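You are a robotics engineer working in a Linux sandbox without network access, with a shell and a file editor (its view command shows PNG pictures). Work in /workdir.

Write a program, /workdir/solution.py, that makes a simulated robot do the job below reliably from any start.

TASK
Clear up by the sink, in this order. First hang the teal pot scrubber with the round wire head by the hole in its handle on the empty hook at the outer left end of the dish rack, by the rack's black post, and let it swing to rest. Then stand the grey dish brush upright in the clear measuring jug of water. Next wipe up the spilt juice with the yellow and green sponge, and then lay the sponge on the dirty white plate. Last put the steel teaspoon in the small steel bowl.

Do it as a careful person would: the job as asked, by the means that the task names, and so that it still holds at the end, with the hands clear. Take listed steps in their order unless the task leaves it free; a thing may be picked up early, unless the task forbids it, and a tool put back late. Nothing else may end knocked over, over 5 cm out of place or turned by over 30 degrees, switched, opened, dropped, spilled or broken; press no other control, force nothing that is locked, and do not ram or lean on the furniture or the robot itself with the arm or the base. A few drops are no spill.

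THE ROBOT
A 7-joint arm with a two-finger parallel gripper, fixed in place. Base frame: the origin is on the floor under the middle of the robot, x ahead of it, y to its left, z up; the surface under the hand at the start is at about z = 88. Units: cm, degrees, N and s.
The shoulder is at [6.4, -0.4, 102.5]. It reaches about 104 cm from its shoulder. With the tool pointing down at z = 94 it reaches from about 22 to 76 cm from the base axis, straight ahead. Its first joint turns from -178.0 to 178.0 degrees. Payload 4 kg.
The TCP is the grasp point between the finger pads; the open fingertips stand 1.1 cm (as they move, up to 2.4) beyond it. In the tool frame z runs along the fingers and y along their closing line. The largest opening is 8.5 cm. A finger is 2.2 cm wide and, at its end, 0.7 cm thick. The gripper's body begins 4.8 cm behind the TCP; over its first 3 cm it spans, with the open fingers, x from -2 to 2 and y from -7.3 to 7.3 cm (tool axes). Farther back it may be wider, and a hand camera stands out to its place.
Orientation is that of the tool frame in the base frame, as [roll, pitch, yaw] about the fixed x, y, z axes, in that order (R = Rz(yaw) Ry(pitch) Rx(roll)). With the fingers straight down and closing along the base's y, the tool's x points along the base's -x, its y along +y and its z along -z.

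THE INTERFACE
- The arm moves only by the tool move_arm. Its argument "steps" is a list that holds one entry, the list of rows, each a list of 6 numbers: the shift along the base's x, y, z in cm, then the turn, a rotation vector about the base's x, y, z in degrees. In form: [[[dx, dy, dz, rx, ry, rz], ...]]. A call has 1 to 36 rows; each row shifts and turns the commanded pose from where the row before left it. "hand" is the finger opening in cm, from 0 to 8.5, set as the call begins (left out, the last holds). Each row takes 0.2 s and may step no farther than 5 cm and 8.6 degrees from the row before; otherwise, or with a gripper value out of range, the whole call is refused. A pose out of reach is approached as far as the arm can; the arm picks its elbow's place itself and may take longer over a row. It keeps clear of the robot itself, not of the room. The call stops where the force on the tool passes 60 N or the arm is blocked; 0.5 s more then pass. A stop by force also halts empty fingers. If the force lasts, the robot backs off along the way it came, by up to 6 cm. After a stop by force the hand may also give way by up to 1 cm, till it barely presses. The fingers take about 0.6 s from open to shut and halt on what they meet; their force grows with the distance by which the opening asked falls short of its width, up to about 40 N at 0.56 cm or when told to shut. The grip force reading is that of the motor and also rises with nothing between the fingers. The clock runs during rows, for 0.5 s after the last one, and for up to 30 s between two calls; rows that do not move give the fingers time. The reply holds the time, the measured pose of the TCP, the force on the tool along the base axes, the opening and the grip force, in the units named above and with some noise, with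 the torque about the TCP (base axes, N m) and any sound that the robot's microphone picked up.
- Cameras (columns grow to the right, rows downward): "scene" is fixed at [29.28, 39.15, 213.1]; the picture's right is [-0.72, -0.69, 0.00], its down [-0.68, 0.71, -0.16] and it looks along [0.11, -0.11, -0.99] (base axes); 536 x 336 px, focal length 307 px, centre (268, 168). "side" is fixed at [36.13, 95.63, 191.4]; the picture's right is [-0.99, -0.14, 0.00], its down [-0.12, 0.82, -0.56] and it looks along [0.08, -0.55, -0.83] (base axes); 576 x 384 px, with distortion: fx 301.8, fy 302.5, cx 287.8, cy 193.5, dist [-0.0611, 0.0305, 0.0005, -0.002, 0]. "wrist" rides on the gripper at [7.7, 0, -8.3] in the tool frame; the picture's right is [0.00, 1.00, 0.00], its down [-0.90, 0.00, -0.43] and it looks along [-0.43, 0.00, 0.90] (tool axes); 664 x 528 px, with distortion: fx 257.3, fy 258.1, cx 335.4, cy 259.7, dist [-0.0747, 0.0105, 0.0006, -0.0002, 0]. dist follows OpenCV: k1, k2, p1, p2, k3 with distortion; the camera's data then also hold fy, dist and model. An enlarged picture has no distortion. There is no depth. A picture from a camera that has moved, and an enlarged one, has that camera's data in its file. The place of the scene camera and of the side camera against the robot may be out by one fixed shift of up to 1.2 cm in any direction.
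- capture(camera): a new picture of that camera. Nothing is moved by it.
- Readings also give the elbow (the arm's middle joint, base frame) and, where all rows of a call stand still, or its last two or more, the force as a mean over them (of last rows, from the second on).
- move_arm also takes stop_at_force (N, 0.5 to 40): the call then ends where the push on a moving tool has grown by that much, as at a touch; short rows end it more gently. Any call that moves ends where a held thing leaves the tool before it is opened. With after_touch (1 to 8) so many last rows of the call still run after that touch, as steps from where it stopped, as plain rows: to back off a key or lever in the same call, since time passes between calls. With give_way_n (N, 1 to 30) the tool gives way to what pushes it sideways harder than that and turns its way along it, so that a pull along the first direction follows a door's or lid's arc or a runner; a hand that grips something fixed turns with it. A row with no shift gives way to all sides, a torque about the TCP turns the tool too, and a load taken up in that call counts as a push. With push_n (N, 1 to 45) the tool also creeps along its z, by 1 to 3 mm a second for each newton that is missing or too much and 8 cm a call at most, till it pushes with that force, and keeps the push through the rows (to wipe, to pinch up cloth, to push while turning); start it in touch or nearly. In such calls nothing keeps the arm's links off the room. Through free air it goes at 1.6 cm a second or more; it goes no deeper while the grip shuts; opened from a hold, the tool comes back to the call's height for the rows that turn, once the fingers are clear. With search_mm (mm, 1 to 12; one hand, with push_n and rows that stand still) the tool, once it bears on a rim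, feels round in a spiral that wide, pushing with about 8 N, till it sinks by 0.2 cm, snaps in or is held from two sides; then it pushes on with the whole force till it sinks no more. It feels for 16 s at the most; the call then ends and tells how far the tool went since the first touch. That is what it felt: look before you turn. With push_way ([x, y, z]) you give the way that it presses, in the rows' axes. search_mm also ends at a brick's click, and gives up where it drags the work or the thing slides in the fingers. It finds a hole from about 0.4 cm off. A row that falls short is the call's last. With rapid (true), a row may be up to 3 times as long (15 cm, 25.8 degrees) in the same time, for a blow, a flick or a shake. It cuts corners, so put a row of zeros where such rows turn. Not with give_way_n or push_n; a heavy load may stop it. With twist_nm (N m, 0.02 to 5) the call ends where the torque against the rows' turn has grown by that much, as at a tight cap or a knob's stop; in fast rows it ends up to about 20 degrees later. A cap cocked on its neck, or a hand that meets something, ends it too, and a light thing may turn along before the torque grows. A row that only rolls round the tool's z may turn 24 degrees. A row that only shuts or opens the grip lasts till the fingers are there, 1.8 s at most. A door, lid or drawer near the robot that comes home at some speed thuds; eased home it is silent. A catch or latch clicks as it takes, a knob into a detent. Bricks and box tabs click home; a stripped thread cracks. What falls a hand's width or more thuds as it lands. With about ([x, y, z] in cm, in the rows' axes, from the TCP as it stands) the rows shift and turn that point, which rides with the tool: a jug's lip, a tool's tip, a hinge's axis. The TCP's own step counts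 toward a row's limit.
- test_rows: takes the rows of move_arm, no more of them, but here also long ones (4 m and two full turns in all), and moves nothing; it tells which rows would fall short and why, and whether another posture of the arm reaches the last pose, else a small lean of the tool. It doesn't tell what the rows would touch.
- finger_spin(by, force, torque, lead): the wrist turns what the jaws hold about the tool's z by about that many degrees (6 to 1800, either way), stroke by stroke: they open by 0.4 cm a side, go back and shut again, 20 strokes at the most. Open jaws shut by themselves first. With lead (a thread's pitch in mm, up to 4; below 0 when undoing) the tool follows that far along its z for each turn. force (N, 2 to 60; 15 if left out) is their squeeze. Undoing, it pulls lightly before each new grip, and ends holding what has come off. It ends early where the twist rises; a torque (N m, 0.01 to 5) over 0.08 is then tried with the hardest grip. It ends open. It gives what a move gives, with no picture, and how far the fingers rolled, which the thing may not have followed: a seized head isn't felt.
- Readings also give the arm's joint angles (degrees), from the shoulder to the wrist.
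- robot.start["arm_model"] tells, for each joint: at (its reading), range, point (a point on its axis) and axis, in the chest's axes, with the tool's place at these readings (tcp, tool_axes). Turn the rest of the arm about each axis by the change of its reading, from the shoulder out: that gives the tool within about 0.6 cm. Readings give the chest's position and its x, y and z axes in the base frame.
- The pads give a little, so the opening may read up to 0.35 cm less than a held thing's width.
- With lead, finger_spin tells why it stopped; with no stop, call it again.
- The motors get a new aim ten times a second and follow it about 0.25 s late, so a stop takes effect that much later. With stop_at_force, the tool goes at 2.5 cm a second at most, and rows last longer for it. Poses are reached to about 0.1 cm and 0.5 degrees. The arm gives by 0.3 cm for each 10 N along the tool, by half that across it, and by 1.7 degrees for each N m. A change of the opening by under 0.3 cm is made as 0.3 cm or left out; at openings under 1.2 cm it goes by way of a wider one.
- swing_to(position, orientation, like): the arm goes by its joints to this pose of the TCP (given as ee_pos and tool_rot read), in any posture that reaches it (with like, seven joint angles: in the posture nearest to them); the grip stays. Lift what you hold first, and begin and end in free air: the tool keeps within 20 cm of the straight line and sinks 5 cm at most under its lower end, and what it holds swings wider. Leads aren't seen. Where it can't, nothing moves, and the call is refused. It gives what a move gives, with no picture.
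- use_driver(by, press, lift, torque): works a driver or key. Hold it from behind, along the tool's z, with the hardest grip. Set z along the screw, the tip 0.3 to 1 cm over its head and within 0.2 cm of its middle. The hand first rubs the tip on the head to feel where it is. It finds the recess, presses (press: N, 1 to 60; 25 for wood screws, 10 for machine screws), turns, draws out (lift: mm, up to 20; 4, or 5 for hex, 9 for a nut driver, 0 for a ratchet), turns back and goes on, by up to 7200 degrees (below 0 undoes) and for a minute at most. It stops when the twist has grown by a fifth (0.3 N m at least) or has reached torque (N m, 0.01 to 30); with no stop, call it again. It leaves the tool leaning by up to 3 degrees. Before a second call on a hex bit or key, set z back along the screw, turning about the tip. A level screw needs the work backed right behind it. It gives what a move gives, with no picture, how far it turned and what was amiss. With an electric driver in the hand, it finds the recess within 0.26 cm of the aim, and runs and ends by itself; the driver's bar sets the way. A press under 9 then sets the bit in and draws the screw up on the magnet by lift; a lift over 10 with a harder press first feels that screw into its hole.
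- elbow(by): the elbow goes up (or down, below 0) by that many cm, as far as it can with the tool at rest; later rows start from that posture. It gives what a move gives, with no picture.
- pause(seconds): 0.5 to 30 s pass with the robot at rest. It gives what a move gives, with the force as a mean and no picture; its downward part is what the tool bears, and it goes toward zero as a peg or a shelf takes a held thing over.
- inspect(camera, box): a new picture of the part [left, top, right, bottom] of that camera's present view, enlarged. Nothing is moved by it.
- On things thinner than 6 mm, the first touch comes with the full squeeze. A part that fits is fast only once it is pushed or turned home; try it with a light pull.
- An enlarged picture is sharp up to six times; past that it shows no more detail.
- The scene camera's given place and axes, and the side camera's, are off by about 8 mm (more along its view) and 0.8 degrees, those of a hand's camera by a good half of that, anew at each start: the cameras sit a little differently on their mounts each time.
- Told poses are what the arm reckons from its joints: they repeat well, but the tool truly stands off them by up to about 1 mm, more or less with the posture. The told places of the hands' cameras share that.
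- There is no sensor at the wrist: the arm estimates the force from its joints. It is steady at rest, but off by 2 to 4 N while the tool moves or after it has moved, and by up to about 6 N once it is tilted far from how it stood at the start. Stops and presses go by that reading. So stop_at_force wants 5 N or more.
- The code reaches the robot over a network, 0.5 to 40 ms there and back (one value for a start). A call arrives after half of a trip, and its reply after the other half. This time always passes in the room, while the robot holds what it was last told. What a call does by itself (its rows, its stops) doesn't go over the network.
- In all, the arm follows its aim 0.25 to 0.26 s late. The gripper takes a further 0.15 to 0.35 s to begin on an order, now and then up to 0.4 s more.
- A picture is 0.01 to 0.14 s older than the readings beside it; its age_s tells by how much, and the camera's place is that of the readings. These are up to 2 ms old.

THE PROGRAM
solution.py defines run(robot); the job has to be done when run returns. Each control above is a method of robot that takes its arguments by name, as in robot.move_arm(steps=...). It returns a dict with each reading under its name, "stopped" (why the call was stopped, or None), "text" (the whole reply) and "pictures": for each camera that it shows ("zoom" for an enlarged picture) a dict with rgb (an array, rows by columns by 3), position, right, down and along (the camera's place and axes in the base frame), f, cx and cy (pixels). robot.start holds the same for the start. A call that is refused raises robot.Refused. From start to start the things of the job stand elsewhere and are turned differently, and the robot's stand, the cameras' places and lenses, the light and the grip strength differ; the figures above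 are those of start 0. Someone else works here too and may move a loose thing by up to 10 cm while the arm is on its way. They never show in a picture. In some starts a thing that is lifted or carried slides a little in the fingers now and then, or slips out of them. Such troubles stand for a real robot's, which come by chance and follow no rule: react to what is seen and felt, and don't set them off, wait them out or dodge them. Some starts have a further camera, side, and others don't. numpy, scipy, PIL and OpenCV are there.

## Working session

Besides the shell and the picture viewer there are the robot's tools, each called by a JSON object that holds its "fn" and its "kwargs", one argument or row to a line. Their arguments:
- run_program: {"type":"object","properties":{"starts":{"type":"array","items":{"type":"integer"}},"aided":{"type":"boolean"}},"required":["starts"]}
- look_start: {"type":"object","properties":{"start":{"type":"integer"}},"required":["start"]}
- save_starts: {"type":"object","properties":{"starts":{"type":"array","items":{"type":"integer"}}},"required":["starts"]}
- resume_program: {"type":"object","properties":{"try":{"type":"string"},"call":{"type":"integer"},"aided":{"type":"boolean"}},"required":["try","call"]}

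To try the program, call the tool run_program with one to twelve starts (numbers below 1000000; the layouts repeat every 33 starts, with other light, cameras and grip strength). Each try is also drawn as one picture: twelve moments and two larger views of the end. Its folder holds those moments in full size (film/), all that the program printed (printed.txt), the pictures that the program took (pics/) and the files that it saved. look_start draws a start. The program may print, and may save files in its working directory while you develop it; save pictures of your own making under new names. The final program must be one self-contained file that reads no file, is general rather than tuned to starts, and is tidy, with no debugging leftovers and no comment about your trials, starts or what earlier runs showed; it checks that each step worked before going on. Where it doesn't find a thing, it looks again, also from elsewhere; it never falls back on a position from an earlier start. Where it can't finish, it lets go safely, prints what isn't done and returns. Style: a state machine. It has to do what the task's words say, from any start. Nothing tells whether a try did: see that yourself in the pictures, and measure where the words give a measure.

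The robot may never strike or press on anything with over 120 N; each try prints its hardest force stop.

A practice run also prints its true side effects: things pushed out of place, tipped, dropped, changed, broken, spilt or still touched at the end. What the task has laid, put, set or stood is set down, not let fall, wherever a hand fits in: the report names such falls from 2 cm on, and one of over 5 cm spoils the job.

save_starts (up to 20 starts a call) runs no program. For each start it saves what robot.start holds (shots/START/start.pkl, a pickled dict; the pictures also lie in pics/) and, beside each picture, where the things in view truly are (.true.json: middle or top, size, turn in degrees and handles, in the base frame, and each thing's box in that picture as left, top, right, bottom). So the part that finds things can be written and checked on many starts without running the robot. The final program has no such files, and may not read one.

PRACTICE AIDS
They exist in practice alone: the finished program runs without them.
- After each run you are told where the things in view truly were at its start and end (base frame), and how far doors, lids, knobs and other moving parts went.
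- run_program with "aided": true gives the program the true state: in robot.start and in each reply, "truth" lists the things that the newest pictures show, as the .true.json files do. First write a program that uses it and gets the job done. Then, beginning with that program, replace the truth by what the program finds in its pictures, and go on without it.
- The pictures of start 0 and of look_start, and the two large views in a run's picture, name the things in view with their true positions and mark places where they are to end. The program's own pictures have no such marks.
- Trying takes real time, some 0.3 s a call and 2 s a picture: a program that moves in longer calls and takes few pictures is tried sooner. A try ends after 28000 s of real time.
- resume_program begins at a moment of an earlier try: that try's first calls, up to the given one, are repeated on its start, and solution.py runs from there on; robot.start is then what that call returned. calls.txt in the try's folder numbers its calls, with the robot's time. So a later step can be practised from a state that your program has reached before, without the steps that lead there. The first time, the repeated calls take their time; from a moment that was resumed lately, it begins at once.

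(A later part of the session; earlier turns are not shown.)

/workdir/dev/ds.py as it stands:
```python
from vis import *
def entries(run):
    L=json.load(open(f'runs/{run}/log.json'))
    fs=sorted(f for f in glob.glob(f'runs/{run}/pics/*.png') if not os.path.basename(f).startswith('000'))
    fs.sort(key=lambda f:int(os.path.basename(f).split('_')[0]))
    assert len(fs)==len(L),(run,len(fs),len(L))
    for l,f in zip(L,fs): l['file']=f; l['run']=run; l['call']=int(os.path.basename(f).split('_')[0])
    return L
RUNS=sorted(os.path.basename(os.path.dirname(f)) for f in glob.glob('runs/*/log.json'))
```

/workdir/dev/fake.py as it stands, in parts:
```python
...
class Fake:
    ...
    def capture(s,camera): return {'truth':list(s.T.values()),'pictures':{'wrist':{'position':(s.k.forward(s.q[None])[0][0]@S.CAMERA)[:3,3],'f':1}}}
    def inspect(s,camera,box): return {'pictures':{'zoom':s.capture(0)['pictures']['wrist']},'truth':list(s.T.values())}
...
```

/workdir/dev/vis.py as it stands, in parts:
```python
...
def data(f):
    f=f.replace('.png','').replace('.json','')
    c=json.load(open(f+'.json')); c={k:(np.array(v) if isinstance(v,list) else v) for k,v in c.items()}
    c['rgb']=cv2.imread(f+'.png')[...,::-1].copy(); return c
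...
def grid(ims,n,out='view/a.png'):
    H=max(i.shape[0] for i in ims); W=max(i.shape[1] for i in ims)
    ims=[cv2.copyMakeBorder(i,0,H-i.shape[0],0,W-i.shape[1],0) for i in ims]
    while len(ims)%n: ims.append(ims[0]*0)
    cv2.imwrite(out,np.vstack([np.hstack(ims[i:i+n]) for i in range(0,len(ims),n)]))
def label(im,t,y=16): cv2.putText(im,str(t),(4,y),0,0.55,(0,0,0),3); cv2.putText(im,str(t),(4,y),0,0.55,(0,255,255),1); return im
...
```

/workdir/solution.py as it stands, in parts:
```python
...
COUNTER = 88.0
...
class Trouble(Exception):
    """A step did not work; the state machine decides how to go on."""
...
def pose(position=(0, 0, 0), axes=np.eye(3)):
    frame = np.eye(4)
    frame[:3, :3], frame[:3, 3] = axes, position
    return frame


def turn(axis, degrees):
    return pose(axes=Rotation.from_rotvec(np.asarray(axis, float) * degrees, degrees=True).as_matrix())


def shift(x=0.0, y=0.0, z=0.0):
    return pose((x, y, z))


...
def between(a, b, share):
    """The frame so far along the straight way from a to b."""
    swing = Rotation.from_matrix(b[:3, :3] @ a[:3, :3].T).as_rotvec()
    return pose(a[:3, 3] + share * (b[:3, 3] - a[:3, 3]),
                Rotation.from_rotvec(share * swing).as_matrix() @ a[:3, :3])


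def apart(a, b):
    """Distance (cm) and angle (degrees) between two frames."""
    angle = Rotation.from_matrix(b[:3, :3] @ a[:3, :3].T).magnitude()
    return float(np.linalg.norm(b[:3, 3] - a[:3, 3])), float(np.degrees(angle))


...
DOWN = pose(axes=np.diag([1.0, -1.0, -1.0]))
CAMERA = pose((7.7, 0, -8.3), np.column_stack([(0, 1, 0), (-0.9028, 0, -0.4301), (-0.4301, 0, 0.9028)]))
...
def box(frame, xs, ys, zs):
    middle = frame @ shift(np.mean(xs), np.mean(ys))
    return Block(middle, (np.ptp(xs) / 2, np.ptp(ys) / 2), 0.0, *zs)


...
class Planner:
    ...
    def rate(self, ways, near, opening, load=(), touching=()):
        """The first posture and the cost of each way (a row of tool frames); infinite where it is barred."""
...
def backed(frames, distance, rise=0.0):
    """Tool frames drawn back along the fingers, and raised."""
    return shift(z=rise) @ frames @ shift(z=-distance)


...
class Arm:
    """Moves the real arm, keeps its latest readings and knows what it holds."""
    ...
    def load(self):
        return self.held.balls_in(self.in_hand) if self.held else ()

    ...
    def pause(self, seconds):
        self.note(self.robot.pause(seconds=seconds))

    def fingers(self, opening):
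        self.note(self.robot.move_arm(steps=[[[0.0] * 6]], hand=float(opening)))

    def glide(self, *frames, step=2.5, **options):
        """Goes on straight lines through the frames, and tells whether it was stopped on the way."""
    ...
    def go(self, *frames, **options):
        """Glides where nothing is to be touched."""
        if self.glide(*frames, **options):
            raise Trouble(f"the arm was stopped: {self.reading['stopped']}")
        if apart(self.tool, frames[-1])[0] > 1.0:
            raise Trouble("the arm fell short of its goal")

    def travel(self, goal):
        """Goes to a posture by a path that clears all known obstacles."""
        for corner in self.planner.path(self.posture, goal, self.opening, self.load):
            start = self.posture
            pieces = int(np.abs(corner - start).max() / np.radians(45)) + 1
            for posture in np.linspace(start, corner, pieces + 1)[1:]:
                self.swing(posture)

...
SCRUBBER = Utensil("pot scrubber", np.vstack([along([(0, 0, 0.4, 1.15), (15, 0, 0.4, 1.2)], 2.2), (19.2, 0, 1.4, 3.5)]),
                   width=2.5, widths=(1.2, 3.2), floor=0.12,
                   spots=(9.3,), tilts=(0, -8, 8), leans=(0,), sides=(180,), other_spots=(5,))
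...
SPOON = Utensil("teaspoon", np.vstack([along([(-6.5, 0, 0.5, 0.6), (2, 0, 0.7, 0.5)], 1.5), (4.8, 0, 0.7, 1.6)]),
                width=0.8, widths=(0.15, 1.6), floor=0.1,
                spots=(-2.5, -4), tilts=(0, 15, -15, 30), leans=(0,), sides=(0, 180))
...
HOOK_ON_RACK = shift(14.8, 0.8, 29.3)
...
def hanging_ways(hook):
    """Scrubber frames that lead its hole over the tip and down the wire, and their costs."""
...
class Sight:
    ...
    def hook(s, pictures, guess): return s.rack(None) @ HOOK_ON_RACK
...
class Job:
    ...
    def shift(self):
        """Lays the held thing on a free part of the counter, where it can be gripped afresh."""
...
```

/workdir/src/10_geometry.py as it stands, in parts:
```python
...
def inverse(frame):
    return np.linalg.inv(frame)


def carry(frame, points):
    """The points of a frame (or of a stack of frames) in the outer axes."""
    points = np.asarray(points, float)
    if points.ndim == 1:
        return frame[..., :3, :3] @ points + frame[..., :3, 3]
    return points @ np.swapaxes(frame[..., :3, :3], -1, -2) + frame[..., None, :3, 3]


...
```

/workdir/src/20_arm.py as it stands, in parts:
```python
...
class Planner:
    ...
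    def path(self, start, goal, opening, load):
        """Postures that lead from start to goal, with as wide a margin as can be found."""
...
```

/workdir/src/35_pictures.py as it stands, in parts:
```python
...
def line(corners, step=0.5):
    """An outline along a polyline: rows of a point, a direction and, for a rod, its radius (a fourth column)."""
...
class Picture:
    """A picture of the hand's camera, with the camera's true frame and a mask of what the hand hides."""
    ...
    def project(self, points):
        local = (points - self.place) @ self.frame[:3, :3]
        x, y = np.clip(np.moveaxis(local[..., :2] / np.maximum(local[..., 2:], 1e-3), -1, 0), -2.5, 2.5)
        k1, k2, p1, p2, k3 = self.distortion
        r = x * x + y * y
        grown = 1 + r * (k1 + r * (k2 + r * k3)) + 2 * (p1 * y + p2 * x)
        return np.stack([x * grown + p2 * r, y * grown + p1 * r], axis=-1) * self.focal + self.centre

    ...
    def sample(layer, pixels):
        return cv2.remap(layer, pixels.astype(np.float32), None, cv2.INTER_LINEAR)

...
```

```bash
cd /workdir/dev && python - <<'E'
from ds import *
for r in RUNS:
    if r<'018': continue
    for l in entries(r):
        if l['step'].startswith('hang') and (l['stack'][0]=='gone' or l['stack'][:2]==['hold','hang'] and l['kind']=='wrist'):
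            T=np.array(l['tool']); t=l['truth'].get('pot scrubber')
            if t is None: print(r,l['call'],l['stack'][0],'no truth'); continue
            c=carry(inverse(T),t['centre'])
            print(r[4:],l['call'],l['stack'][0],'open %.2f'%l['opening'],'centre in tool',c.round(2),'z',T[2,3].round(2),t['centre'][2],t.get('tilt'))
E
cd ..; python - <<'E'
import sys; sys.path.insert(0,'dev')
from ds import *
ims=[]
for r in ('018_start20','018_start26'):
    for l in entries(r):
        if l['stack'][:2]==['hold','hang'] and l['kind']=='zoom': ims.append(label(cv2.resize(cv2.imread(l['file']),None,fx=.5,fy=.5),r[4:]+' %d'%l['call']))
for l in entries('018_start26'):
    if l['step'].startswith('hang') and l['stack'][0]=='gone': ims.append(label(cv2.resize(cv2.imread(l['file']),None,fx=.5,fy=.5),'26 %d'%l['call']))
grid(ims,5)
E
```

```text
start11 38 gone open 4.52 centre in tool [-1.39  0.09  1.23] z 90.62 89.4 91
start11 57 hold open 2.42 centre in tool [-1.45  0.01  1.28] z 109.79 108.1 13
start15 33 gone open 4.52 centre in tool [-1.3   0.02  1.13] z 90.53 89.4 91
start15 49 hold open 2.40 centre in tool [-1.38  0.01  1.22] z 109.7 108.1 9
start18 36 gone open 4.52 centre in tool [-1.33 -0.    1.14] z 90.54 89.4 91
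start18 53 hold open 2.41 centre in tool [-1.35  0.03  1.08] z 110.34 108.7 21
start19 34 gone open 4.51 centre in tool [-1.33 -0.06  1.06] z 90.46 89.4 91
start19 48 hold open 2.40 centre in tool [-1.76  0.07  1.13] z 110.34 108.3 18
start2 36 gone open 4.53 centre in tool [-1.28  0.04  1.09] z 90.49 89.4 91
start2 51 hold open 2.40 centre in tool [-1.5  -0.11  1.36] z 110.47 108.6 13
start20 36 gone open 4.52 centre in tool [-8.03  2.68  1.63] z 91.02 89.4 91
start20 48 gone open 4.52 centre in tool [-1.48 -0.03  1.11] z 90.5 89.4 91
start20 64 hold open 2.40 centre in tool [-1.44 -0.09  1.07] z 110.62 108.9 21
start20 77 hold open 2.40 centre in tool [-1.38 -0.18  1.11] z 110.48 108.8 21
start20 103 gone open 4.48 centre in tool [-1.37 -0.01  1.24] z 90.64 89.4 91
start20 119 hold open 2.40 centre in tool [-1.21  0.01  1.17] z 109.83 108.4 13
start20 131 hold open 2.40 centre in tool [-1.21 -0.01  1.18] z 109.82 108.4 13
start24 36 gone open 4.48 centre in tool [-5.   4.1  0.6] z 90.71 89.4 91
start24 49 gone open 4.48 centre in tool [-1.17  0.06  1.03] z 90.58 89.4 91
start24 67 hold open 2.39 centre in tool [-1.23  0.06  0.98] z 110.11 108.7 21
start26 37 gone open 4.48 centre in tool [6.35 5.13 1.22] z 90.62 89.4 91
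start26 50 gone open 4.48 centre in tool [-1.35  0.02  1.07] z 90.47 89.4 91
start26 65 gone open 4.48 centre in tool [-1.29  0.11  1.12] z 90.52 89.4 91
start26 81 gone open 4.48 centre in tool [-1.31 -0.01  1.07] z 90.47 89.4 91
start26 98 gone open 4.52 centre in tool [-1.34 -0.05  1.15] z 90.55 89.4 91
start26 116 gone open 4.52 centre in tool [-1.35 -0.01  1.09] z 90.49 89.4 91
start26 131 hold open 2.40 centre in tool [-1.26 -0.01  1.12] z 110.47 108.9 21
start26 155 gone open 4.48 centre in tool [-1.39  0.03  1.16] z 90.56 89.4 91
start26 170 hold open 2.40 centre in tool [-1.34  0.04  1.13] z 110.45 108.8 19
start29 33 gone open 4.52 centre in tool [ 0.18 -6.75  1.1 ] z 90.51 89.4 91
start29 46 gone open 4.52 centre in tool [-1.24  0.05  1.2 ] z 90.6 89.4 91
start29 62 hold open 2.42 centre in tool [-1.19 -0.08  1.21] z 110.34 108.8 21
start31 35 gone open 4.49 centre in tool [-1.34  0.03  1.16] z 90.56 89.4 91
start31 50 hold open 2.40 centre in tool [-1.4   0.05  1.29] z 110.45 108.7 17
start7 35 gone open 4.52 centre in tool [-1.37 -0.03  1.08] z 90.48 89.4 91
start7 53 hold open 2.42 centre in tool [-1.4  -0.06  1.03] z 109.78 108.2 13
start9 34 gone open 4.52 centre in tool [-1.36 -0.05  1.08] z 90.48 89.4 91
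start9 50 hold open 2.40 centre in tool [-1.31 -0.04  1.07] z 110.4 108.8 21
```

View /workdir/view/a.png

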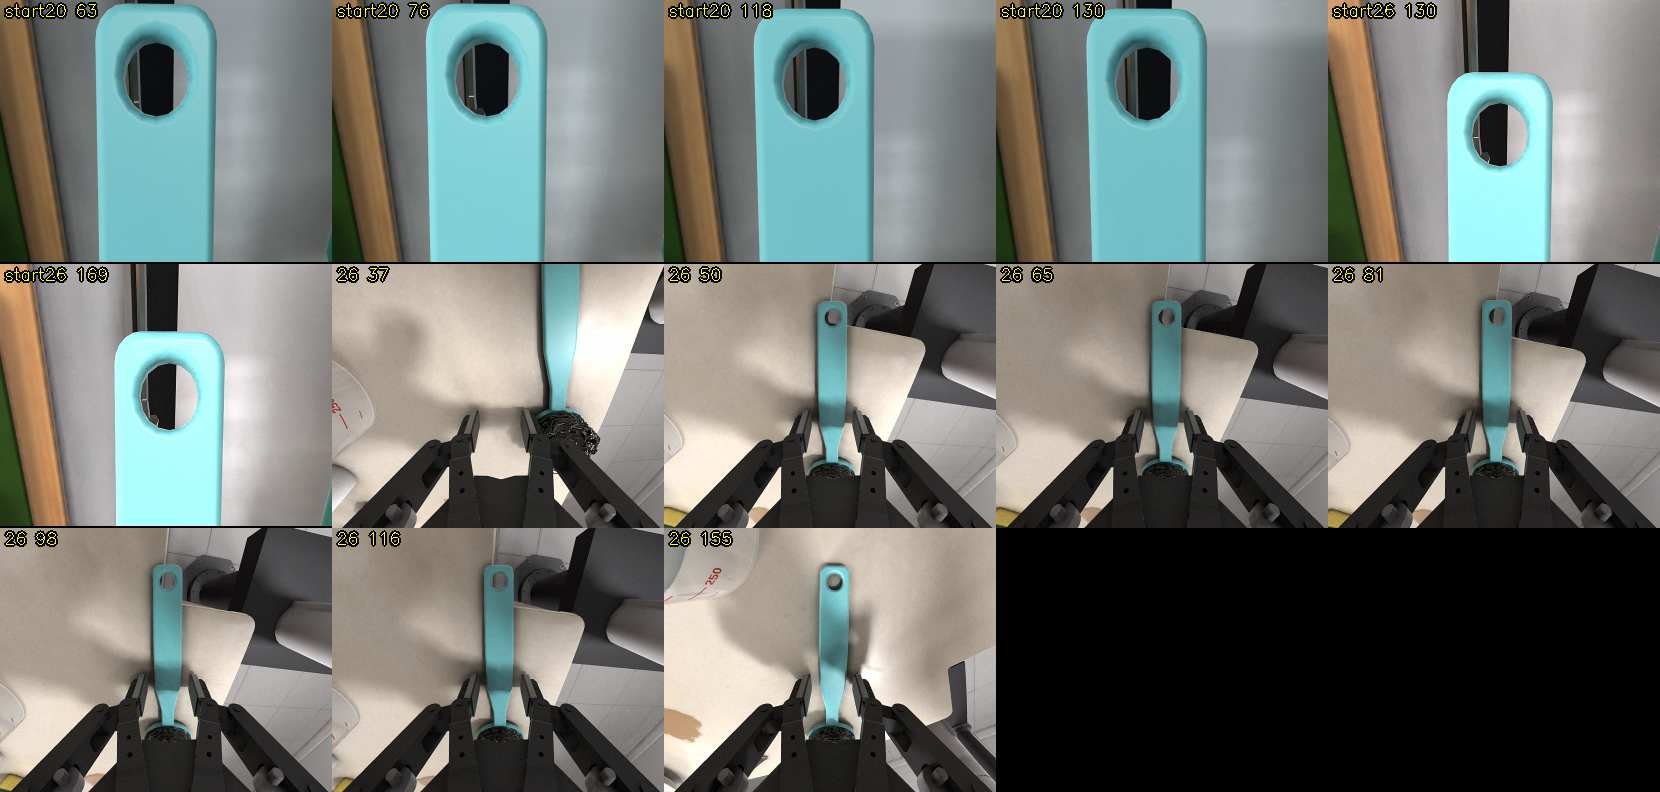

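```bash
cd /workdir && cat > dev/exp_common.py <<'E'

class Lab:
    def __init__(s, robot):
        s.robot = robot; s.arm = Arm(robot); s.T = {t['name']: t for t in robot.start['truth']}; s.pl = s.arm.planner
    def look(s):
        r = s.robot.capture(camera='scene'); s.T.update({t['name']: t for t in r['truth']}); return s.T
    def fr(s, name, d=0, yaw=0):
        t = s.T[name]; return shift(*t['centre'][:2], COUNTER) @ turn(Z, t['yaw'] + yaw) @ shift(d)
    def goto(s, frames, costs=None, **k):
        frames = np.asarray(frames); frames = frames[:, None] if frames.ndim == 3 else frames
        p, c = s.pl.rate(frames, s.arm.posture, s.arm.opening, s.arm.load, **k); c = c + (0 if costs is None else costs); i = int(np.argmin(c))
        if not np.isfinite(c[i]): raise Trouble('no way')
        s.arm.travel(p[i]); return i
    def zoom(s, point, half):
        cam = s.arm.tool @ CAMERA; d = carry(inverse(cam), point); x, y = d[:2] / d[2]
        u, v, h = 335.4 + 257.3 * x, 259.7 + 258.1 * y, max(44, 257 * half / d[2])
        u, v = np.clip(u, 1.26 * h, 664 - 1.26 * h), np.clip(v, h, 528 - h)
        return s.robot.inspect(camera='wrist', box=[int(u - 1.257 * h), int(v - h), int(u + 1.257 * h), int(v + h)])
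    def side_view(s, frame, point, slant, dist, sides=(90, -90)):
        fs = [frame @ shift(*point) @ turn(Z, a) @ turn(Y, -slant) @ DOWN @ turn(Z, 90 + roll) @ shift(z=-dist) @ turn(X, aim) @ inverse(CAMERA) for a in sides for roll in (180,0) for aim in (-10,-25)]
        s.goto(fs)
E
cat > dev/exp1.py <<'E'

def run(robot):
    L = Lab(robot); arm = L.arm
    robot.capture(camera='wrist')
    for name, d, yaw, pts in (('teaspoon', 0, 0, (0, 0, 0.6)), ('pot scrubber', -10.65, 90, (12, 0, 0.6))):
        F = L.fr(name, d, yaw)
        for slant, dist in ((0, 18), (50, 20), (75, 24)):
            try:
                L.side_view(F, pts, slant, dist); L.zoom(carry(F, pts), 6.5 if name == 'teaspoon' else 11)
            except Trouble as e: print(name, slant, e)
        print(name, L.T[name])
E
cat src/10* src/20* src/30* dev/exp_common.py dev/exp1.py > solution.py
```

```text
(no output)
```

{"fn": "run_program", "kwargs": {
  "starts": [8],
  "aided": true
}}

```text
start 8: the program ran to its end; ended at 12 s after 11 calls; force stops 0; side effects: sponge was laid on the spill, not wiped over it; picture: runs/019_start8/film.png
truly, at the start (base frame, cm): pot scrubber middle [36.5, 17.9, 89.4], turned 0.0 degrees; can opener hook top [86.0, 8.0, 116.7], turned -90.0 degrees; dish brush middle [62.5, 47.2, 90.0], turned 1.0 degrees; sponge middle [49.4, 57.0, 89.6]; lunch plate middle [32.0, 64.6, 89.0], turned 89.0 degrees; teaspoon middle [31.3, 45.6, 88.7], turned 119.0 degrees; steel bowl middle [81.5, -5.0, 90.7], turned -90.0 degrees
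truly, at the end (base frame, cm): pot scrubber middle [36.5, 17.9, 89.4], turned 0.0 degrees; can opener hook top [86.0, 8.0, 116.7], turned -90.0 degrees; dish brush middle [62.5, 47.2, 90.0], turned 1.0 degrees; sponge middle [49.4, 57.0, 89.6]; lunch plate middle [32.0, 64.6, 89.0], turned 89.0 degrees; teaspoon middle [31.3, 45.6, 88.7], turned 119.0 degrees; steel bowl middle [81.5, -5.0, 90.7], turned -90.0 degrees; measuring jug middle [58.6, 12.5, 95.2], turned 74.0 degrees; cutlery drawer middle [46.7, 30.0, 75.2], slid to 0.0 (shut 0.0, open 42.0); plastic beaker middle [64.5, 29.6, 97.7], turned -90.0 degrees; plastic beaker middle [64.5, 29.6, 94.3], turned -90.0 degrees; salt jar lid middle [72.1, 20.7, 98.3], turned -90.0 degrees; salt spoon middle [72.1, 20.7, 97.6], turned -115.0 degrees; sugar jar lid middle [71.7, 27.7, 98.1], turned -90.0 degrees; salt jar middle [72.1, 20.7, 93.2], turned -90.0 degrees; sugar jar middle [71.7, 27.7, 93.2], turned -90.0 degrees
truly, parts that move: cutlery drawer slides from 0 (shut) to 420 (open) mm: 0 at the start, 0 to 0 on the way, 0 at the end; tea drawer slides from 0 (shut) to 420 (open) mm: 0 at the start, 0 to 0 on the way, 0 at the end
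teaspoon 50 no way
teaspoon 75 no way
teaspoon {'name': 'teaspoon', 'centre': [31.3, 45.6, 88.7], 'size': [14.0, 2.9, 1.4], 'yaw': 119.0, 'tilt': 0, 'foot_top_z': [88.0, 89.4], 'handles': [[32.3, 43.9, 88.7]]}
pot scrubber 75 no way
pot scrubber {'name': 'pot scrubber', 'centre': [36.5, 17.9, 89.4], 'size': [6.8, 3.1, 23.7], 'yaw': 0.0, 'tilt': 91, 'foot_top_z': [87.6, 91.2]}
```

```bash
cd /workdir && cat > dev/exp1.py <<'E'

def run(robot):
    L = Lab(robot); arm = L.arm
    L.pl.obstacles['back'] = box(pose(), (56, 100), (-20, 100), (88, 110))
    for name, d, yaw, pts in (('teaspoon', 0, 0, (0, 0, 0.6)), ('pot scrubber', -10.65, 90, (12, 0, 0.6))):
        F = L.fr(name, d, yaw)
        for slant in (0, 45, 68):
            fs = [F @ shift(*pts) @ turn(Z, a) @ turn(Y, -slant) @ DOWN @ turn(Z, 90 + roll) @ shift(z=-dist) @ turn(X, aim) @ inverse(CAMERA) for dist in (20, 26, 32, 40) for a in (90, -90) for roll in (180, 0) for aim in (-10, -25)]
            try:
                L.goto(fs, np.repeat(np.arange(4), 8)); L.zoom(carry(F, pts), 6.5 if name == 'teaspoon' else 11); robot.capture(camera='wrist')
            except Trouble as e: print(name, slant, e)
E
cat src/10* src/20* src/30* dev/exp_common.py dev/exp1.py > solution.py
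```

```text
(no output)
```

{"fn": "run_program", "kwargs": {
  "starts": [8],
  "aided": true
}}

```text
start 8: the program ran to its end; ended at 17 s after 16 calls; force stops 0; side effects: sponge was laid on the spill, not wiped over it; picture: runs/020_start8/film.png
truly, at the start (base frame, cm): pot scrubber middle [36.5, 17.9, 89.4], turned 0.0 degrees; can opener hook top [86.0, 8.0, 116.7], turned -90.0 degrees; dish brush middle [62.5, 47.2, 90.0], turned 1.0 degrees; sponge middle [49.4, 57.0, 89.6]; lunch plate middle [32.0, 64.6, 89.0], turned 89.0 degrees; teaspoon middle [31.3, 45.6, 88.7], turned 119.0 degrees; steel bowl middle [81.5, -5.0, 90.7], turned -90.0 degrees
truly, at the end (base frame, cm): pot scrubber middle [36.5, 17.9, 89.4], turned 0.0 degrees; can opener hook top [86.0, 8.0, 116.7], turned -90.0 degrees; dish brush middle [62.5, 47.2, 90.0], turned 1.0 degrees; sponge middle [49.4, 57.0, 89.6]; lunch plate middle [32.0, 64.6, 89.0], turned 89.0 degrees; teaspoon middle [31.3, 45.6, 88.7], turned 119.0 degrees; steel bowl middle [81.5, -5.0, 90.7], turned -90.0 degrees; measuring jug middle [58.6, 12.5, 95.2], turned 74.0 degrees; cutlery drawer middle [46.7, 30.0, 75.2], slid to 0.0 (shut 0.0, open 42.0); plastic beaker middle [64.5, 29.6, 97.7], turned -90.0 degrees; plastic beaker middle [64.5, 29.6, 94.3], turned -90.0 degrees; salt jar lid middle [72.1, 20.7, 98.3], turned -90.0 degrees; salt spoon middle [72.1, 20.7, 97.6], turned -115.0 degrees; sugar jar lid middle [71.7, 27.7, 98.1], turned -90.0 degrees; salt jar middle [72.1, 20.7, 93.2], turned -90.0 degrees; sugar jar middle [71.7, 27.7, 93.2], turned -90.0 degrees
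truly, parts that move: cutlery drawer slides from 0 (shut) to 420 (open) mm: 0 at the start, 0 to 0 on the way, 0 at the end; tea drawer slides from 0 (shut) to 420 (open) mm: 0 at the start, 0 to 0 on the way, 0 at the end
teaspoon 68 no clear path
pot scrubber 68 no way
```

```bash
cd /workdir/dev && ls ../runs/020_start8/pics; python - <<'E'
from vis import *
M=CAMERA@shift(-0.04,0.22,0.1)
ims=[]
fs=sorted(glob.glob('runs/020_start8/pics/*zoom.png'))
for i,f in enumerate(fs):
    d=data(f); p=Picture(d,M)
    sp=i<3
    F=shift(31.3,45.6,88)@turn(Z,119) if sp else shift(36.5,17.9,88)@turn(Z,90)@shift(-10.65)
    c=carry(inverse(F),p.place); print(f,c.round(1))
    xs=np.arange(-8,8,.0165) if sp else np.arange(-2,24,.027); r=xs[1]-xs[0]
    top=abs(c[1])<4
    hs=(np.arange(2.2,-2.2,-r) if sp else np.arange(4,-4,-r)) if top else (np.arange(2.5,-1,-r) if sp else np.arange(5,-2,-r))
    XX,HH=np.meshgrid(xs,hs)
    P=np.dstack([XX,HH,XX*0+.6]) if top else np.dstack([XX,XX*0,HH])
    im=p.sample(d['rgb'][...,::-1].copy(),p.project(carry(F,P)))
    for x in range(int(xs[0])+1,int(xs[-1])+1): u=int((x-xs[0])/r); cv2.line(im,(u,0),(u,8),(0,0,255)); cv2.putText(im,str(x),(u-5,20),0,.4,(0,0,255))
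    for h in range(int(hs[-1]),int(hs[0])+1):
        v=int((hs[0]-h)/r); im[v,::6]=(0,0,255); cv2.putText(im,str(h),(2,v),0,.4,(0,0,255))
    ims.append(im)
grid([ims[i//2+3*(i%2)] if i//2+3*(i%2)<len(ims) else ims[0]*0 for i in range(6)],2)
E
```

```text
000_scene.json
000_scene.png
000_side.json
000_side.png
000_wrist.json
000_wrist.png
003_zoom.json
003_zoom.png
004_wrist.json
004_wrist.png
008_zoom.json
008_zoom.png
009_wrist.json
009_wrist.png
013_zoom.json
013_zoom.png
014_wrist.json
014_wrist.png
018_zoom.json
018_zoom.png
019_wrist.json
019_wrist.png
runs/020_start8/pics/003_zoom.png [-0.  -0.3 20.6]
runs/020_start8/pics/008_zoom.png [-0.  13.9 15. ]
runs/020_start8/pics/013_zoom.png [-25.8   8.   20.6]
runs/020_start8/pics/018_zoom.png [11.9 13.9 14.8]
```

View /workdir/view/a.png

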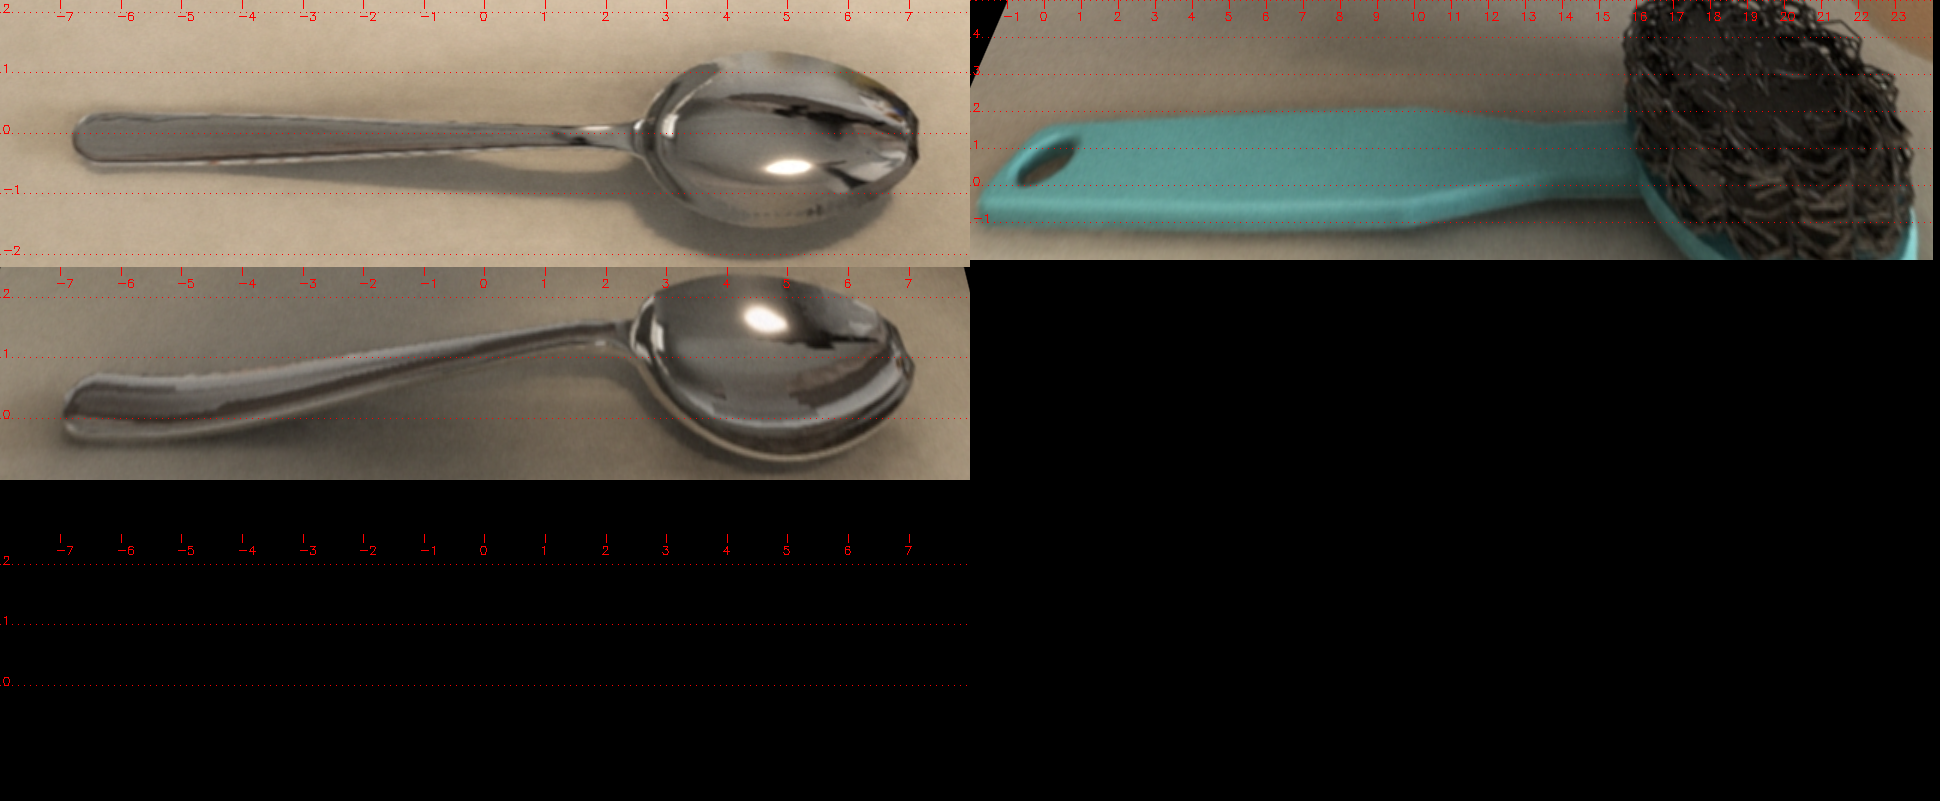

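```bash
cd /workdir && cat > dev/exp2.py <<'E'

def run(robot):
    L = Lab(robot); arm = L.arm
    L.pl.obstacles['back'] = box(pose(), (-1, 1), (-1, 1), (88, 89))
    def trial(U, name, d, yaw, spot, floor, home):
        r = robot.capture(camera='wrist'); L.T.update({t['name']: t for t in r['truth']})
        F = L.fr(name, d, yaw); g = shift(spot, 0, 2.4 + floor) @ DOWN @ turn(Z, 180); t0 = L.T[name].get('tilt')
        if apart(arm.tool, F @ g)[0] > 14 or apart(arm.tool, F @ g)[1] > 60: L.goto([backed(F @ g, 8)])
        arm.go(backed(F @ g, 3), hand=U.opening); arm.go(F @ g, step=0.8); arm.fingers(0); arm.pause(0.5); w = arm.opening; c0 = arm.reading['clock']
        c = carry(inverse(arm.tool), L.T[name]['centre']); f = arm.reading['ft_force'][2]
        arm.held = U; H = home @ g
        try:
            arm.go(shift(z=1.5) @ arm.tool, shift(z=10) @ arm.tool, step=1.5)
            A = shift(z=10) @ H; arm.go(A @ shift(4, 4), A @ shift(-4, 4), A @ shift(4, -4), A @ shift(-4, -4), A @ turn(Z, 15), A @ turn(Z, -15), A, step=2)
            r = robot.capture(camera='wrist'); t = {t['name']: t for t in r['truth']}.get(name)
            out = 'held %s t%s' % (t and (carry(inverse(arm.tool), t['centre']) - c).round(1), t and t.get('tilt'))
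            arm.go(shift(z=2) @ H); arm.glide(H, step=0.4, stop_at_force=6); arm.held = None; arm.fingers(U.opening); arm.go(shift(z=8) @ arm.tool)
        except Trouble as e:
            out = 'LOST after %.1f s' % (arm.reading['clock'] - c0); arm.held = None; arm.fingers(U.opening); arm.go(shift(z=10) @ H)
        print(name[-8:], spot, floor, 't%s w%.2f f%.0f' % (t0, w, f), out)
    home = L.fr('pot scrubber', -10.65, 90)
    for k in range(4):
        for spot, floor in ((9.3, 0.12), (9.3, -0.08), (14.2, -0.08)): trial(SCRUBBER, 'pot scrubber', -10.65, 90, spot, floor, home)
    home = L.fr('teaspoon')
    for k in range(4):
        for spot, floor in ((-1, -0.03), (0.6, -0.03)): trial(SPOON, 'teaspoon', 0, 0, spot, floor, home)
E
cat src/10* src/20* src/30* dev/exp_common.py dev/exp2.py > solution.py
```

```text
(no output)
```

{"fn": "run_program", "kwargs": {
  "starts": [26,15],
  "aided": true
}}

```text
start 26: the program ran to its end; ended at 368 s after 228 calls; force stops 0; side effects: sponge was laid on the spill, not wiped over it; picture: runs/021_start26/film.png
truly, at the start (base frame, cm): pot scrubber middle [22.9, -31.5, 89.4], turned -90.0 degrees; can opener hook top [13.0, -81.0, 116.7], turned 180.0 degrees; dish brush middle [68.7, -61.5, 90.0], turned -177.0 degrees; sponge middle [48.9, -57.3, 89.6]; lunch plate middle [69.1, -31.8, 89.0], turned 147.0 degrees; teaspoon middle [42.1, -23.1, 88.7], turned 15.0 degrees; steel bowl middle [0.0, -76.6, 90.7], turned -180.0 degrees; measuring jug middle [17.9, -50.8, 95.2], turned -174.0 degrees; plastic beaker middle [34.6, -59.5, 97.7], turned 180.0 degrees; salt spoon middle [25.7, -67.1, 97.6], turned 155.0 degrees; salt jar lid middle [25.7, -67.1, 98.3], turned 180.0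 degrees; rice bowl middle [3.2, -74.6, 128.1], turned -156.0 degrees; plastic beaker middle [34.6, -59.5, 94.3], turned 180.0 degrees; patterned bowl middle [-0.9, -74.6, 127.3], turned 4.0 degrees; sugar jar lid middle [32.7, -66.7, 98.1], turned 180.0 degrees
truly, at the end (base frame, cm): pot scrubber middle [22.9, -31.4, 89.4], turned -91.0 degrees; can opener hook top [13.0, -81.0, 116.7], turned 180.0 degrees; dish brush middle [68.7, -61.5, 90.0], turned -177.0 degrees; sponge middle [48.9, -57.3, 89.6]; lunch plate middle [69.1, -31.8, 89.0], turned 147.0 degrees; teaspoon middle [39.6, -25.8, 88.8], turned 17.0 degrees; steel bowl middle [0.0, -76.6, 90.7], turned -180.0 degrees; cutlery drawer middle [35.0, -41.7, 75.2], slid to 0.0 (shut 0.0, open 42.0); measuring jug middle [17.9, -50.8, 95.2], turned -174.0 degrees; plastic beaker middle [34.6, -59.5, 97.7], turned 180.0 degrees; plastic beaker middle [34.6, -59.5, 94.3], turned 180.0 degrees; sugar jar lid middle [32.7, -66.7, 98.1], turned 180.0 degrees
truly, parts that move: cutlery drawer slides from 0 (shut) to 420 (open) mm: 0 at the start, 0 to 0 on the way, 0 at the end
scrubber 9.3 0.12 t91 w2.40 f-0 held [-0.  -0.1 -0. ] t91
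scrubber 9.3 -0.08 t91 w2.40 f3 held [-0.1  0.   0.1] t87
scrubber 14.2 -0.08 t91 w2.40 f0 held [-0.   0.  -0.1] t87
scrubber 9.3 0.12 t91 w2.40 f1 held [ 0.  -0.1 -0. ] t91
scrubber 9.3 -0.08 t91 w2.40 f2 LOST after 1.7 s
scrubber 14.2 -0.08 t91 w2.40 f1 held [ 0.1 -0.1 -0. ] t91
scrubber 9.3 0.12 t91 w2.40 f2 held [ 0.  -0.1 -0. ] t91
scrubber 9.3 -0.08 t91 w2.44 f2 held [-0. -0.  0.] t91
scrubber 14.2 -0.08 t91 w2.40 f0 held [-0.1 -0.1 -0.1] t87
scrubber 9.3 0.12 t91 w2.40 f-1 held [-0.1 -0.1 -0.1] t92
scrubber 9.3 -0.08 t91 w2.40 f2 LOST after 11.5 s
scrubber 14.2 -0.08 t91 w2.40 f-1 held [ 0.1 -0.1 -0. ] t91
teaspoon -1 -0.03 t0 w0.72 f2 LOST after 1.4 s
teaspoon 0.6 -0.03 t5 w0.60 f0 held [ 0.3 -0.  -0.1] t5
teaspoon -1 -0.03 t5 w0.72 f1 LOST after 1.6 s
teaspoon 0.6 -0.03 t5 w0.60 f1 held [ 0.1  0.  -0. ] t5
teaspoon -1 -0.03 t5 w0.72 f1 held [-0.  -0.   0.1] t3
teaspoon 0.6 -0.03 t5 w0.60 f2 held [0.  0.  0.1] t3
teaspoon -1 -0.03 t5 w0.72 f1 held [ 0.  -0.1  0.8] t20
teaspoon 0.6 -0.03 t0 w0.60 f1 LOST after 6.2 s

start 15: the program ran to its end; ended at 374 s after 231 calls; force stops 0; side effects: sponge was laid on the spill, not wiped over it; picture: runs/021_start15/film.png
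truly, at the start (base frame, cm): pot scrubber middle [36.5, 12.9, 89.4], turned 0.0 degrees; can opener hook top [86.0, 3.0, 116.7], turned -90.0 degrees; dish brush middle [62.5, 42.2, 90.0], turned 1.0 degrees; sponge middle [55.0, 34.5, 89.6]; lunch plate middle [39.3, 58.2, 89.0], turned -13.0 degrees; teaspoon middle [29.7, 33.6, 88.7], turned 169.0 degrees; steel bowl middle [81.5, -10.0, 90.7], turned -90.0 degrees
truly, at the end (base frame, cm): pot scrubber middle [36.5, 13.0, 89.4], turned 0.0 degrees; can opener hook top [86.0, 3.0, 116.7], turned -90.0 degrees; dish brush middle [62.5, 42.2, 90.0], turned 1.0 degrees; sponge middle [55.0, 34.5, 89.6]; lunch plate middle [39.3, 58.2, 89.0], turned -13.0 degrees; teaspoon middle [29.7, 33.5, 88.7], turned 169.0 degrees; steel bowl middle [81.5, -10.0, 90.7], turned -90.0 degrees; cutlery drawer middle [46.7, 25.0, 75.2], slid to 0.0 (shut 0.0, open 42.0); plastic beaker middle [64.5, 24.6, 97.7], turned -90.0 degrees; plastic beaker middle [64.5, 24.6, 94.3], turned -90.0 degrees; measuring jug middle [54.6, 4.7, 95.2], turned -168.0 degrees; sugar jar lid middle [71.7, 22.7, 98.1], turned -90.0 degrees; utensil drawer middle [46.5, 25.0, 59.0], slid to 0.0 (shut 0.0, open 42.0); sugar jar middle [71.7, 22.7, 93.2], turned -90.0 degrees
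truly, parts that move: cutlery drawer slides from 0 (shut) to 420 (open) mm: 0 at the start, 0 to 0 on the way, 0 at the end; utensil drawer slides from 0 (shut) to 420 (open) mm: 0 at the start, 0 to 0 on the way, 0 at the end
scrubber 9.3 0.12 t91 w2.40 f1 held [ 0. -0. -0.] t91
scrubber 9.3 -0.08 t91 w2.40 f1 LOST after 4.0 s
scrubber 14.2 -0.08 t91 w2.40 f2 LOST after 2.0 s
scrubber 9.3 0.12 t91 w2.40 f1 LOST after 4.7 s
scrubber 9.3 -0.08 t91 w2.40 f2 held [-0.1 -0.   0. ] t91
scrubber 14.2 -0.08 t91 w2.40 f2 held [ 0. -0. -0.] t91
scrubber 9.3 0.12 t91 w2.40 f1 held [-0. -0. -0.] t92
scrubber 9.3 -0.08 t91 w2.40 f1 LOST after 1.7 s
scrubber 14.2 -0.08 t91 w2.40 f4 held [ 0.   0.  -0.1] t91
scrubber 9.3 0.12 t91 w2.40 f1 LOST after 2.2 s
scrubber 9.3 -0.08 t91 w2.40 f4 held [-0.  -0.1  0.1] t88
scrubber 14.2 -0.08 t91 w2.40 f4 held [ 0.1 -0.1  0. ] t91
teaspoon -1 -0.03 t0 w0.72 f2 held [-0.   0.1  0. ] t1
teaspoon 0.6 -0.03 t0 w0.60 f2 held [-0. -0.  0.] t1
teaspoon -1 -0.03 t0 w0.72 f2 held [0.  0.  0.1] t2
teaspoon 0.6 -0.03 t5 w0.60 f2 held [-0.  -0.   0.1] t4
teaspoon -1 -0.03 t5 w0.72 f2 held [ 0.  -0.  -0.1] t4
teaspoon 0.6 -0.03 t5 w0.60 f1 held [-0.   0.1 -0. ] t4
teaspoon -1 -0.03 t5 w0.72 f2 held [-0.  -0.   0.1] t6
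teaspoon 0.6 -0.03 t5 w0.60 f2 held [-0.  0.  0.] t2
```

```bash
cd /workdir && sed -n '62,84p;116,138p' runs/018_start20/calls.txt | tr '\n' ';'; echo; sed -n '128,140p;167,178p' runs/018_start26/calls.txt | tr '\n' ';'; echo; sed -n '48,60p' runs/018_start9/calls.txt | tr '\n' ';'; cd dev; python - <<'E'
from ds import *
ims=[]
for l in entries('018_start31'):
    if l['step'].startswith('stand'):
        t=l['truth'].get('dish brush'); print(l['call'],l['stack'][:3],t and (t['centre'],t['yaw'],t['tilt']),round(l['opening'],2),t and carry(inverse(np.array(l['tool'])),t['centre']).round(1))
        ims.append(label(cv2.resize(cv2.imread(l['file']),None,fx=.6,fy=.6),'%d %s'%(l['call'],l['stack'][0])))
grid(ims[:10],5)
E
```

```text
62 94.5 s inspect;63 94.6 s capture;64 95.8 s move_arm;65 103.1 s move_arm;66 105.2 s move_arm;67 111.5 s move_arm;68 113.2 s move_arm;69 116.5 s swing_to;70 118.8 s swing_to;71 120.8 s swing_to;72 123.0 s swing_to;73 126.8 s move_arm;74 129.1 s move_arm;75 130.6 s move_arm;76 131.7 s move_arm;77 133.4 s move_arm;78 134.6 s swing_to;79 135.9 s move_arm;80 135.9 s capture;81 137.3 s move_arm;82 139.6 s move_arm;83 139.7 s capture;84 141.0 s move_arm;116 188.5 s capture;117 189.7 s pause;118 189.7 s capture;119 191.0 s pause;120 191.0 s capture;121 194.5 s swing_to;122 197.2 s swing_to;123 199.8 s swing_to;124 202.4 s swing_to;125 203.7 s move_arm;126 203.7 s capture;127 205.1 s move_arm;128 207.4 s move_arm;129 207.4 s capture;130 209.1 s move_arm;131 210.2 s pause;132 212.3 s move_arm;133 214.6 s swing_to;134 216.5 s swing_to;135 218.4 s swing_to;136 218.4 s capture;137 220.3 s swing_to;138 221.9 s swing_to;
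128 194.2 s capture;129 195.9 s move_arm;130 196.9 s pause;131 199.0 s move_arm;132 201.7 s swing_to;133 204.3 s swing_to;134 207.6 s swing_to;135 210.9 s swing_to;136 212.7 s swing_to;137 212.7 s inspect;138 212.8 s capture;139 213.6 s move_arm;140 213.6 s inspect;167 254.5 s swing_to;168 257.4 s move_arm;169 260.1 s swing_to;170 262.2 s swing_to;171 263.4 s move_arm;172 264.9 s pause;173 267.9 s swing_to;174 267.9 s capture;175 273.4 s swing_to;176 275.5 s swing_to;177 278.2 s swing_to;178 280.8 s swing_to;
48 76.2 s move_arm;49 77.4 s pause;50 77.4 s capture;51 78.7 s pause;52 78.7 s capture;53 80.0 s pause;54 80.0 s capture;55 83.7 s swing_to;56 86.2 s swing_to;57 88.3 s swing_to;58 89.6 s move_arm;59 89.6 s capture;60 91.0 s move_arm;72 ['find', 'pick', 'g'] ([67.5, 47.2, 90.0], 1.0, 0) 8.5 [ 5.5 -0.1 15.7]
76 ['gone', 'confirm', 'pick'] ([64.1, 43.8, 90.0], 0.0, 4) 4.51 [2.9 3.5 5.3]
81 ['look_at', 'find', 'recover'] ([64.1, 43.8, 90.0], 0.0, 3) 4.51 [-4.   3.5 21. ]
85 ['find', 'pick', 'g'] ([64.1, 43.8, 90.0], 0.0, 3) 8.5 [ 5.6 -0.1 15.6]
88 ['gone', 'confirm', 'pick'] ([64.1, 43.8, 90.0], 0.0, 3) 4.51 [ 5.4 -0.1  5.7]
97 ['look_at', 'find', 'approach'] ([68.1, 13.0, 112.5], -3.0, 76) 2.49 [ 1.8 -0.1  8.9]
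102 ['hold', 'approach', 'stand'] ([74.5, 9.9, 118.1], 21.0, 109) 2.49 [ 1.8 -0.1  8.9]
104 ['hold', 'stand', 'g'] ([71.7, 7.8, 120.3], 29.0, 128) 2.49 [ 1.9 -0.1  8.9]
108 ['gone', 'stand', 'g'] ([72.6, 8.4, 104.5], 30.0, 137) 2.49 [ 0.7 -0.   9.3]
117 ['look_at', 'is_in_vessel', 'check'] ([74.4, 10.4, 98.8], 23.0, 120) 4.51 [-7.1 -5.1 26.9]
122 ['look_at', 'is_in_vessel', 'check'] ([74.4, 10.4, 98.8], 23.0, 120) 4.51 [ 4.2 -3.4 29.4]
127 ['look_at', 'find', 'recover'] ([74.4, 10.4, 98.8], 23.0, 120) 4.51 [ 1.2 -0.6 27.1]
130 ['look_at', 'find', 'recover'] ([74.4, 10.4, 98.8], 23.0, 120) 4.49 [ 1.1  2.7 15.5]
133 ['look_at', 'find', 'recover'] ([74.4, 10.4, 98.8], 23.0, 120) 4.49 [ 1.1  2.7 15.5]
137 ['look_at', 'find', 'recover'] ([74.4, 10.4, 98.8], 23.0, 120) 4.49 [ 1.1  2.7 15.5]
140 ['look_at', 'find', 'recover'] ([74.4, 10.4, 98.8], 23.0, 120) 4.49 [ 1.1  2.7 15.5]
143 ['look_at', 'find', 'recover'] ([74.4, 10.4, 98.8], 23.0, 120) 4.49 [ 1.1  2.7 15.5]
```

View /workdir/view/a.png

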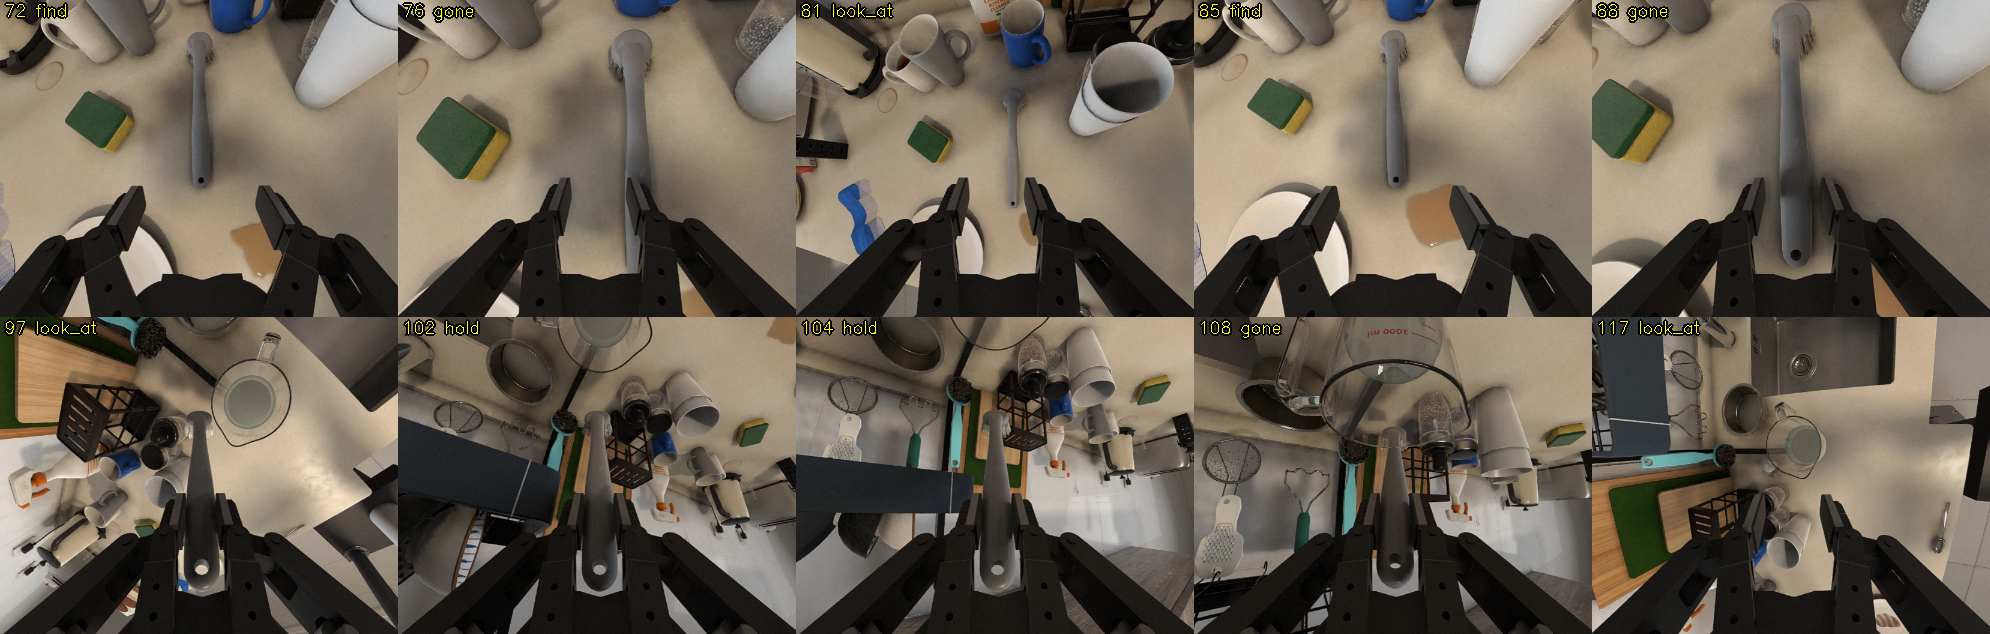

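```bash
cd /workdir && python - <<'E'
import json,numpy as np
L=json.load(open('runs/018_start20/log.json'))
l=[l for l in L if l['stack'][:2]==['hold','hang'] and l['kind']=='wrist'][1]
h=l['known']['can opener hook']; print(h, l['clock'])
open('dev/exp3.py','w').write('''
def run(robot):
    from scipy.spatial.transform import Rotation
    ih = np.array(%r); hook = shift(13, -81, COUNTER) @ turn(Z, 270) @ shift(-16, -0.8) @ HOOK_ON_RACK
    r = robot.pause(seconds=0.5)
    arm = Arm.__new__(Arm); arm.robot = robot; arm.reading = r; arm.held = None
    way = hanging_ways(hook)[0]; way = way[np.argmin([apart(w[0] @ inverse(ih), arm.tool)[1] for w in way])]; tools = way @ inverse(ih)
    def rep(t):
        print(t, 'hole', carry(inverse(hook) @ arm.tool @ ih, (0, 0, .4)).round(2), 'F', (np.array(arm.reading['ft_force']) @ hook[:3, :3]).round(1), arm.reading['stopped'], np.round(arm.reading['joint angles']))
    rep('start'); arm.go(between(tools[0], tools[1], 0.6), step=0.6); rep('near')
    for i in (1, 2, 3, 4):
        arm.glide(tools[i], step=0.25, stop_at_force=12); rep(i); robot.inspect(camera='wrist', box=[250, 0, 420, 135])
    for d in (0, -0.3, -0.6):
        arm.glide(shift(z=d) @ tools[5], step=0.15, stop_at_force=5); rep(d); robot.inspect(camera='wrist', box=[250, 0, 420, 135])
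''' % l['in_hand'])
E
cat src/10* src/20* src/30* dev/exp3.py > solution.py
```

```text
{'name': 'can opener hook', 'top': [13.0, -81.0, 116.7], 'size': [0.6, 2.2], 'yaw': 180.0} 94.5
```

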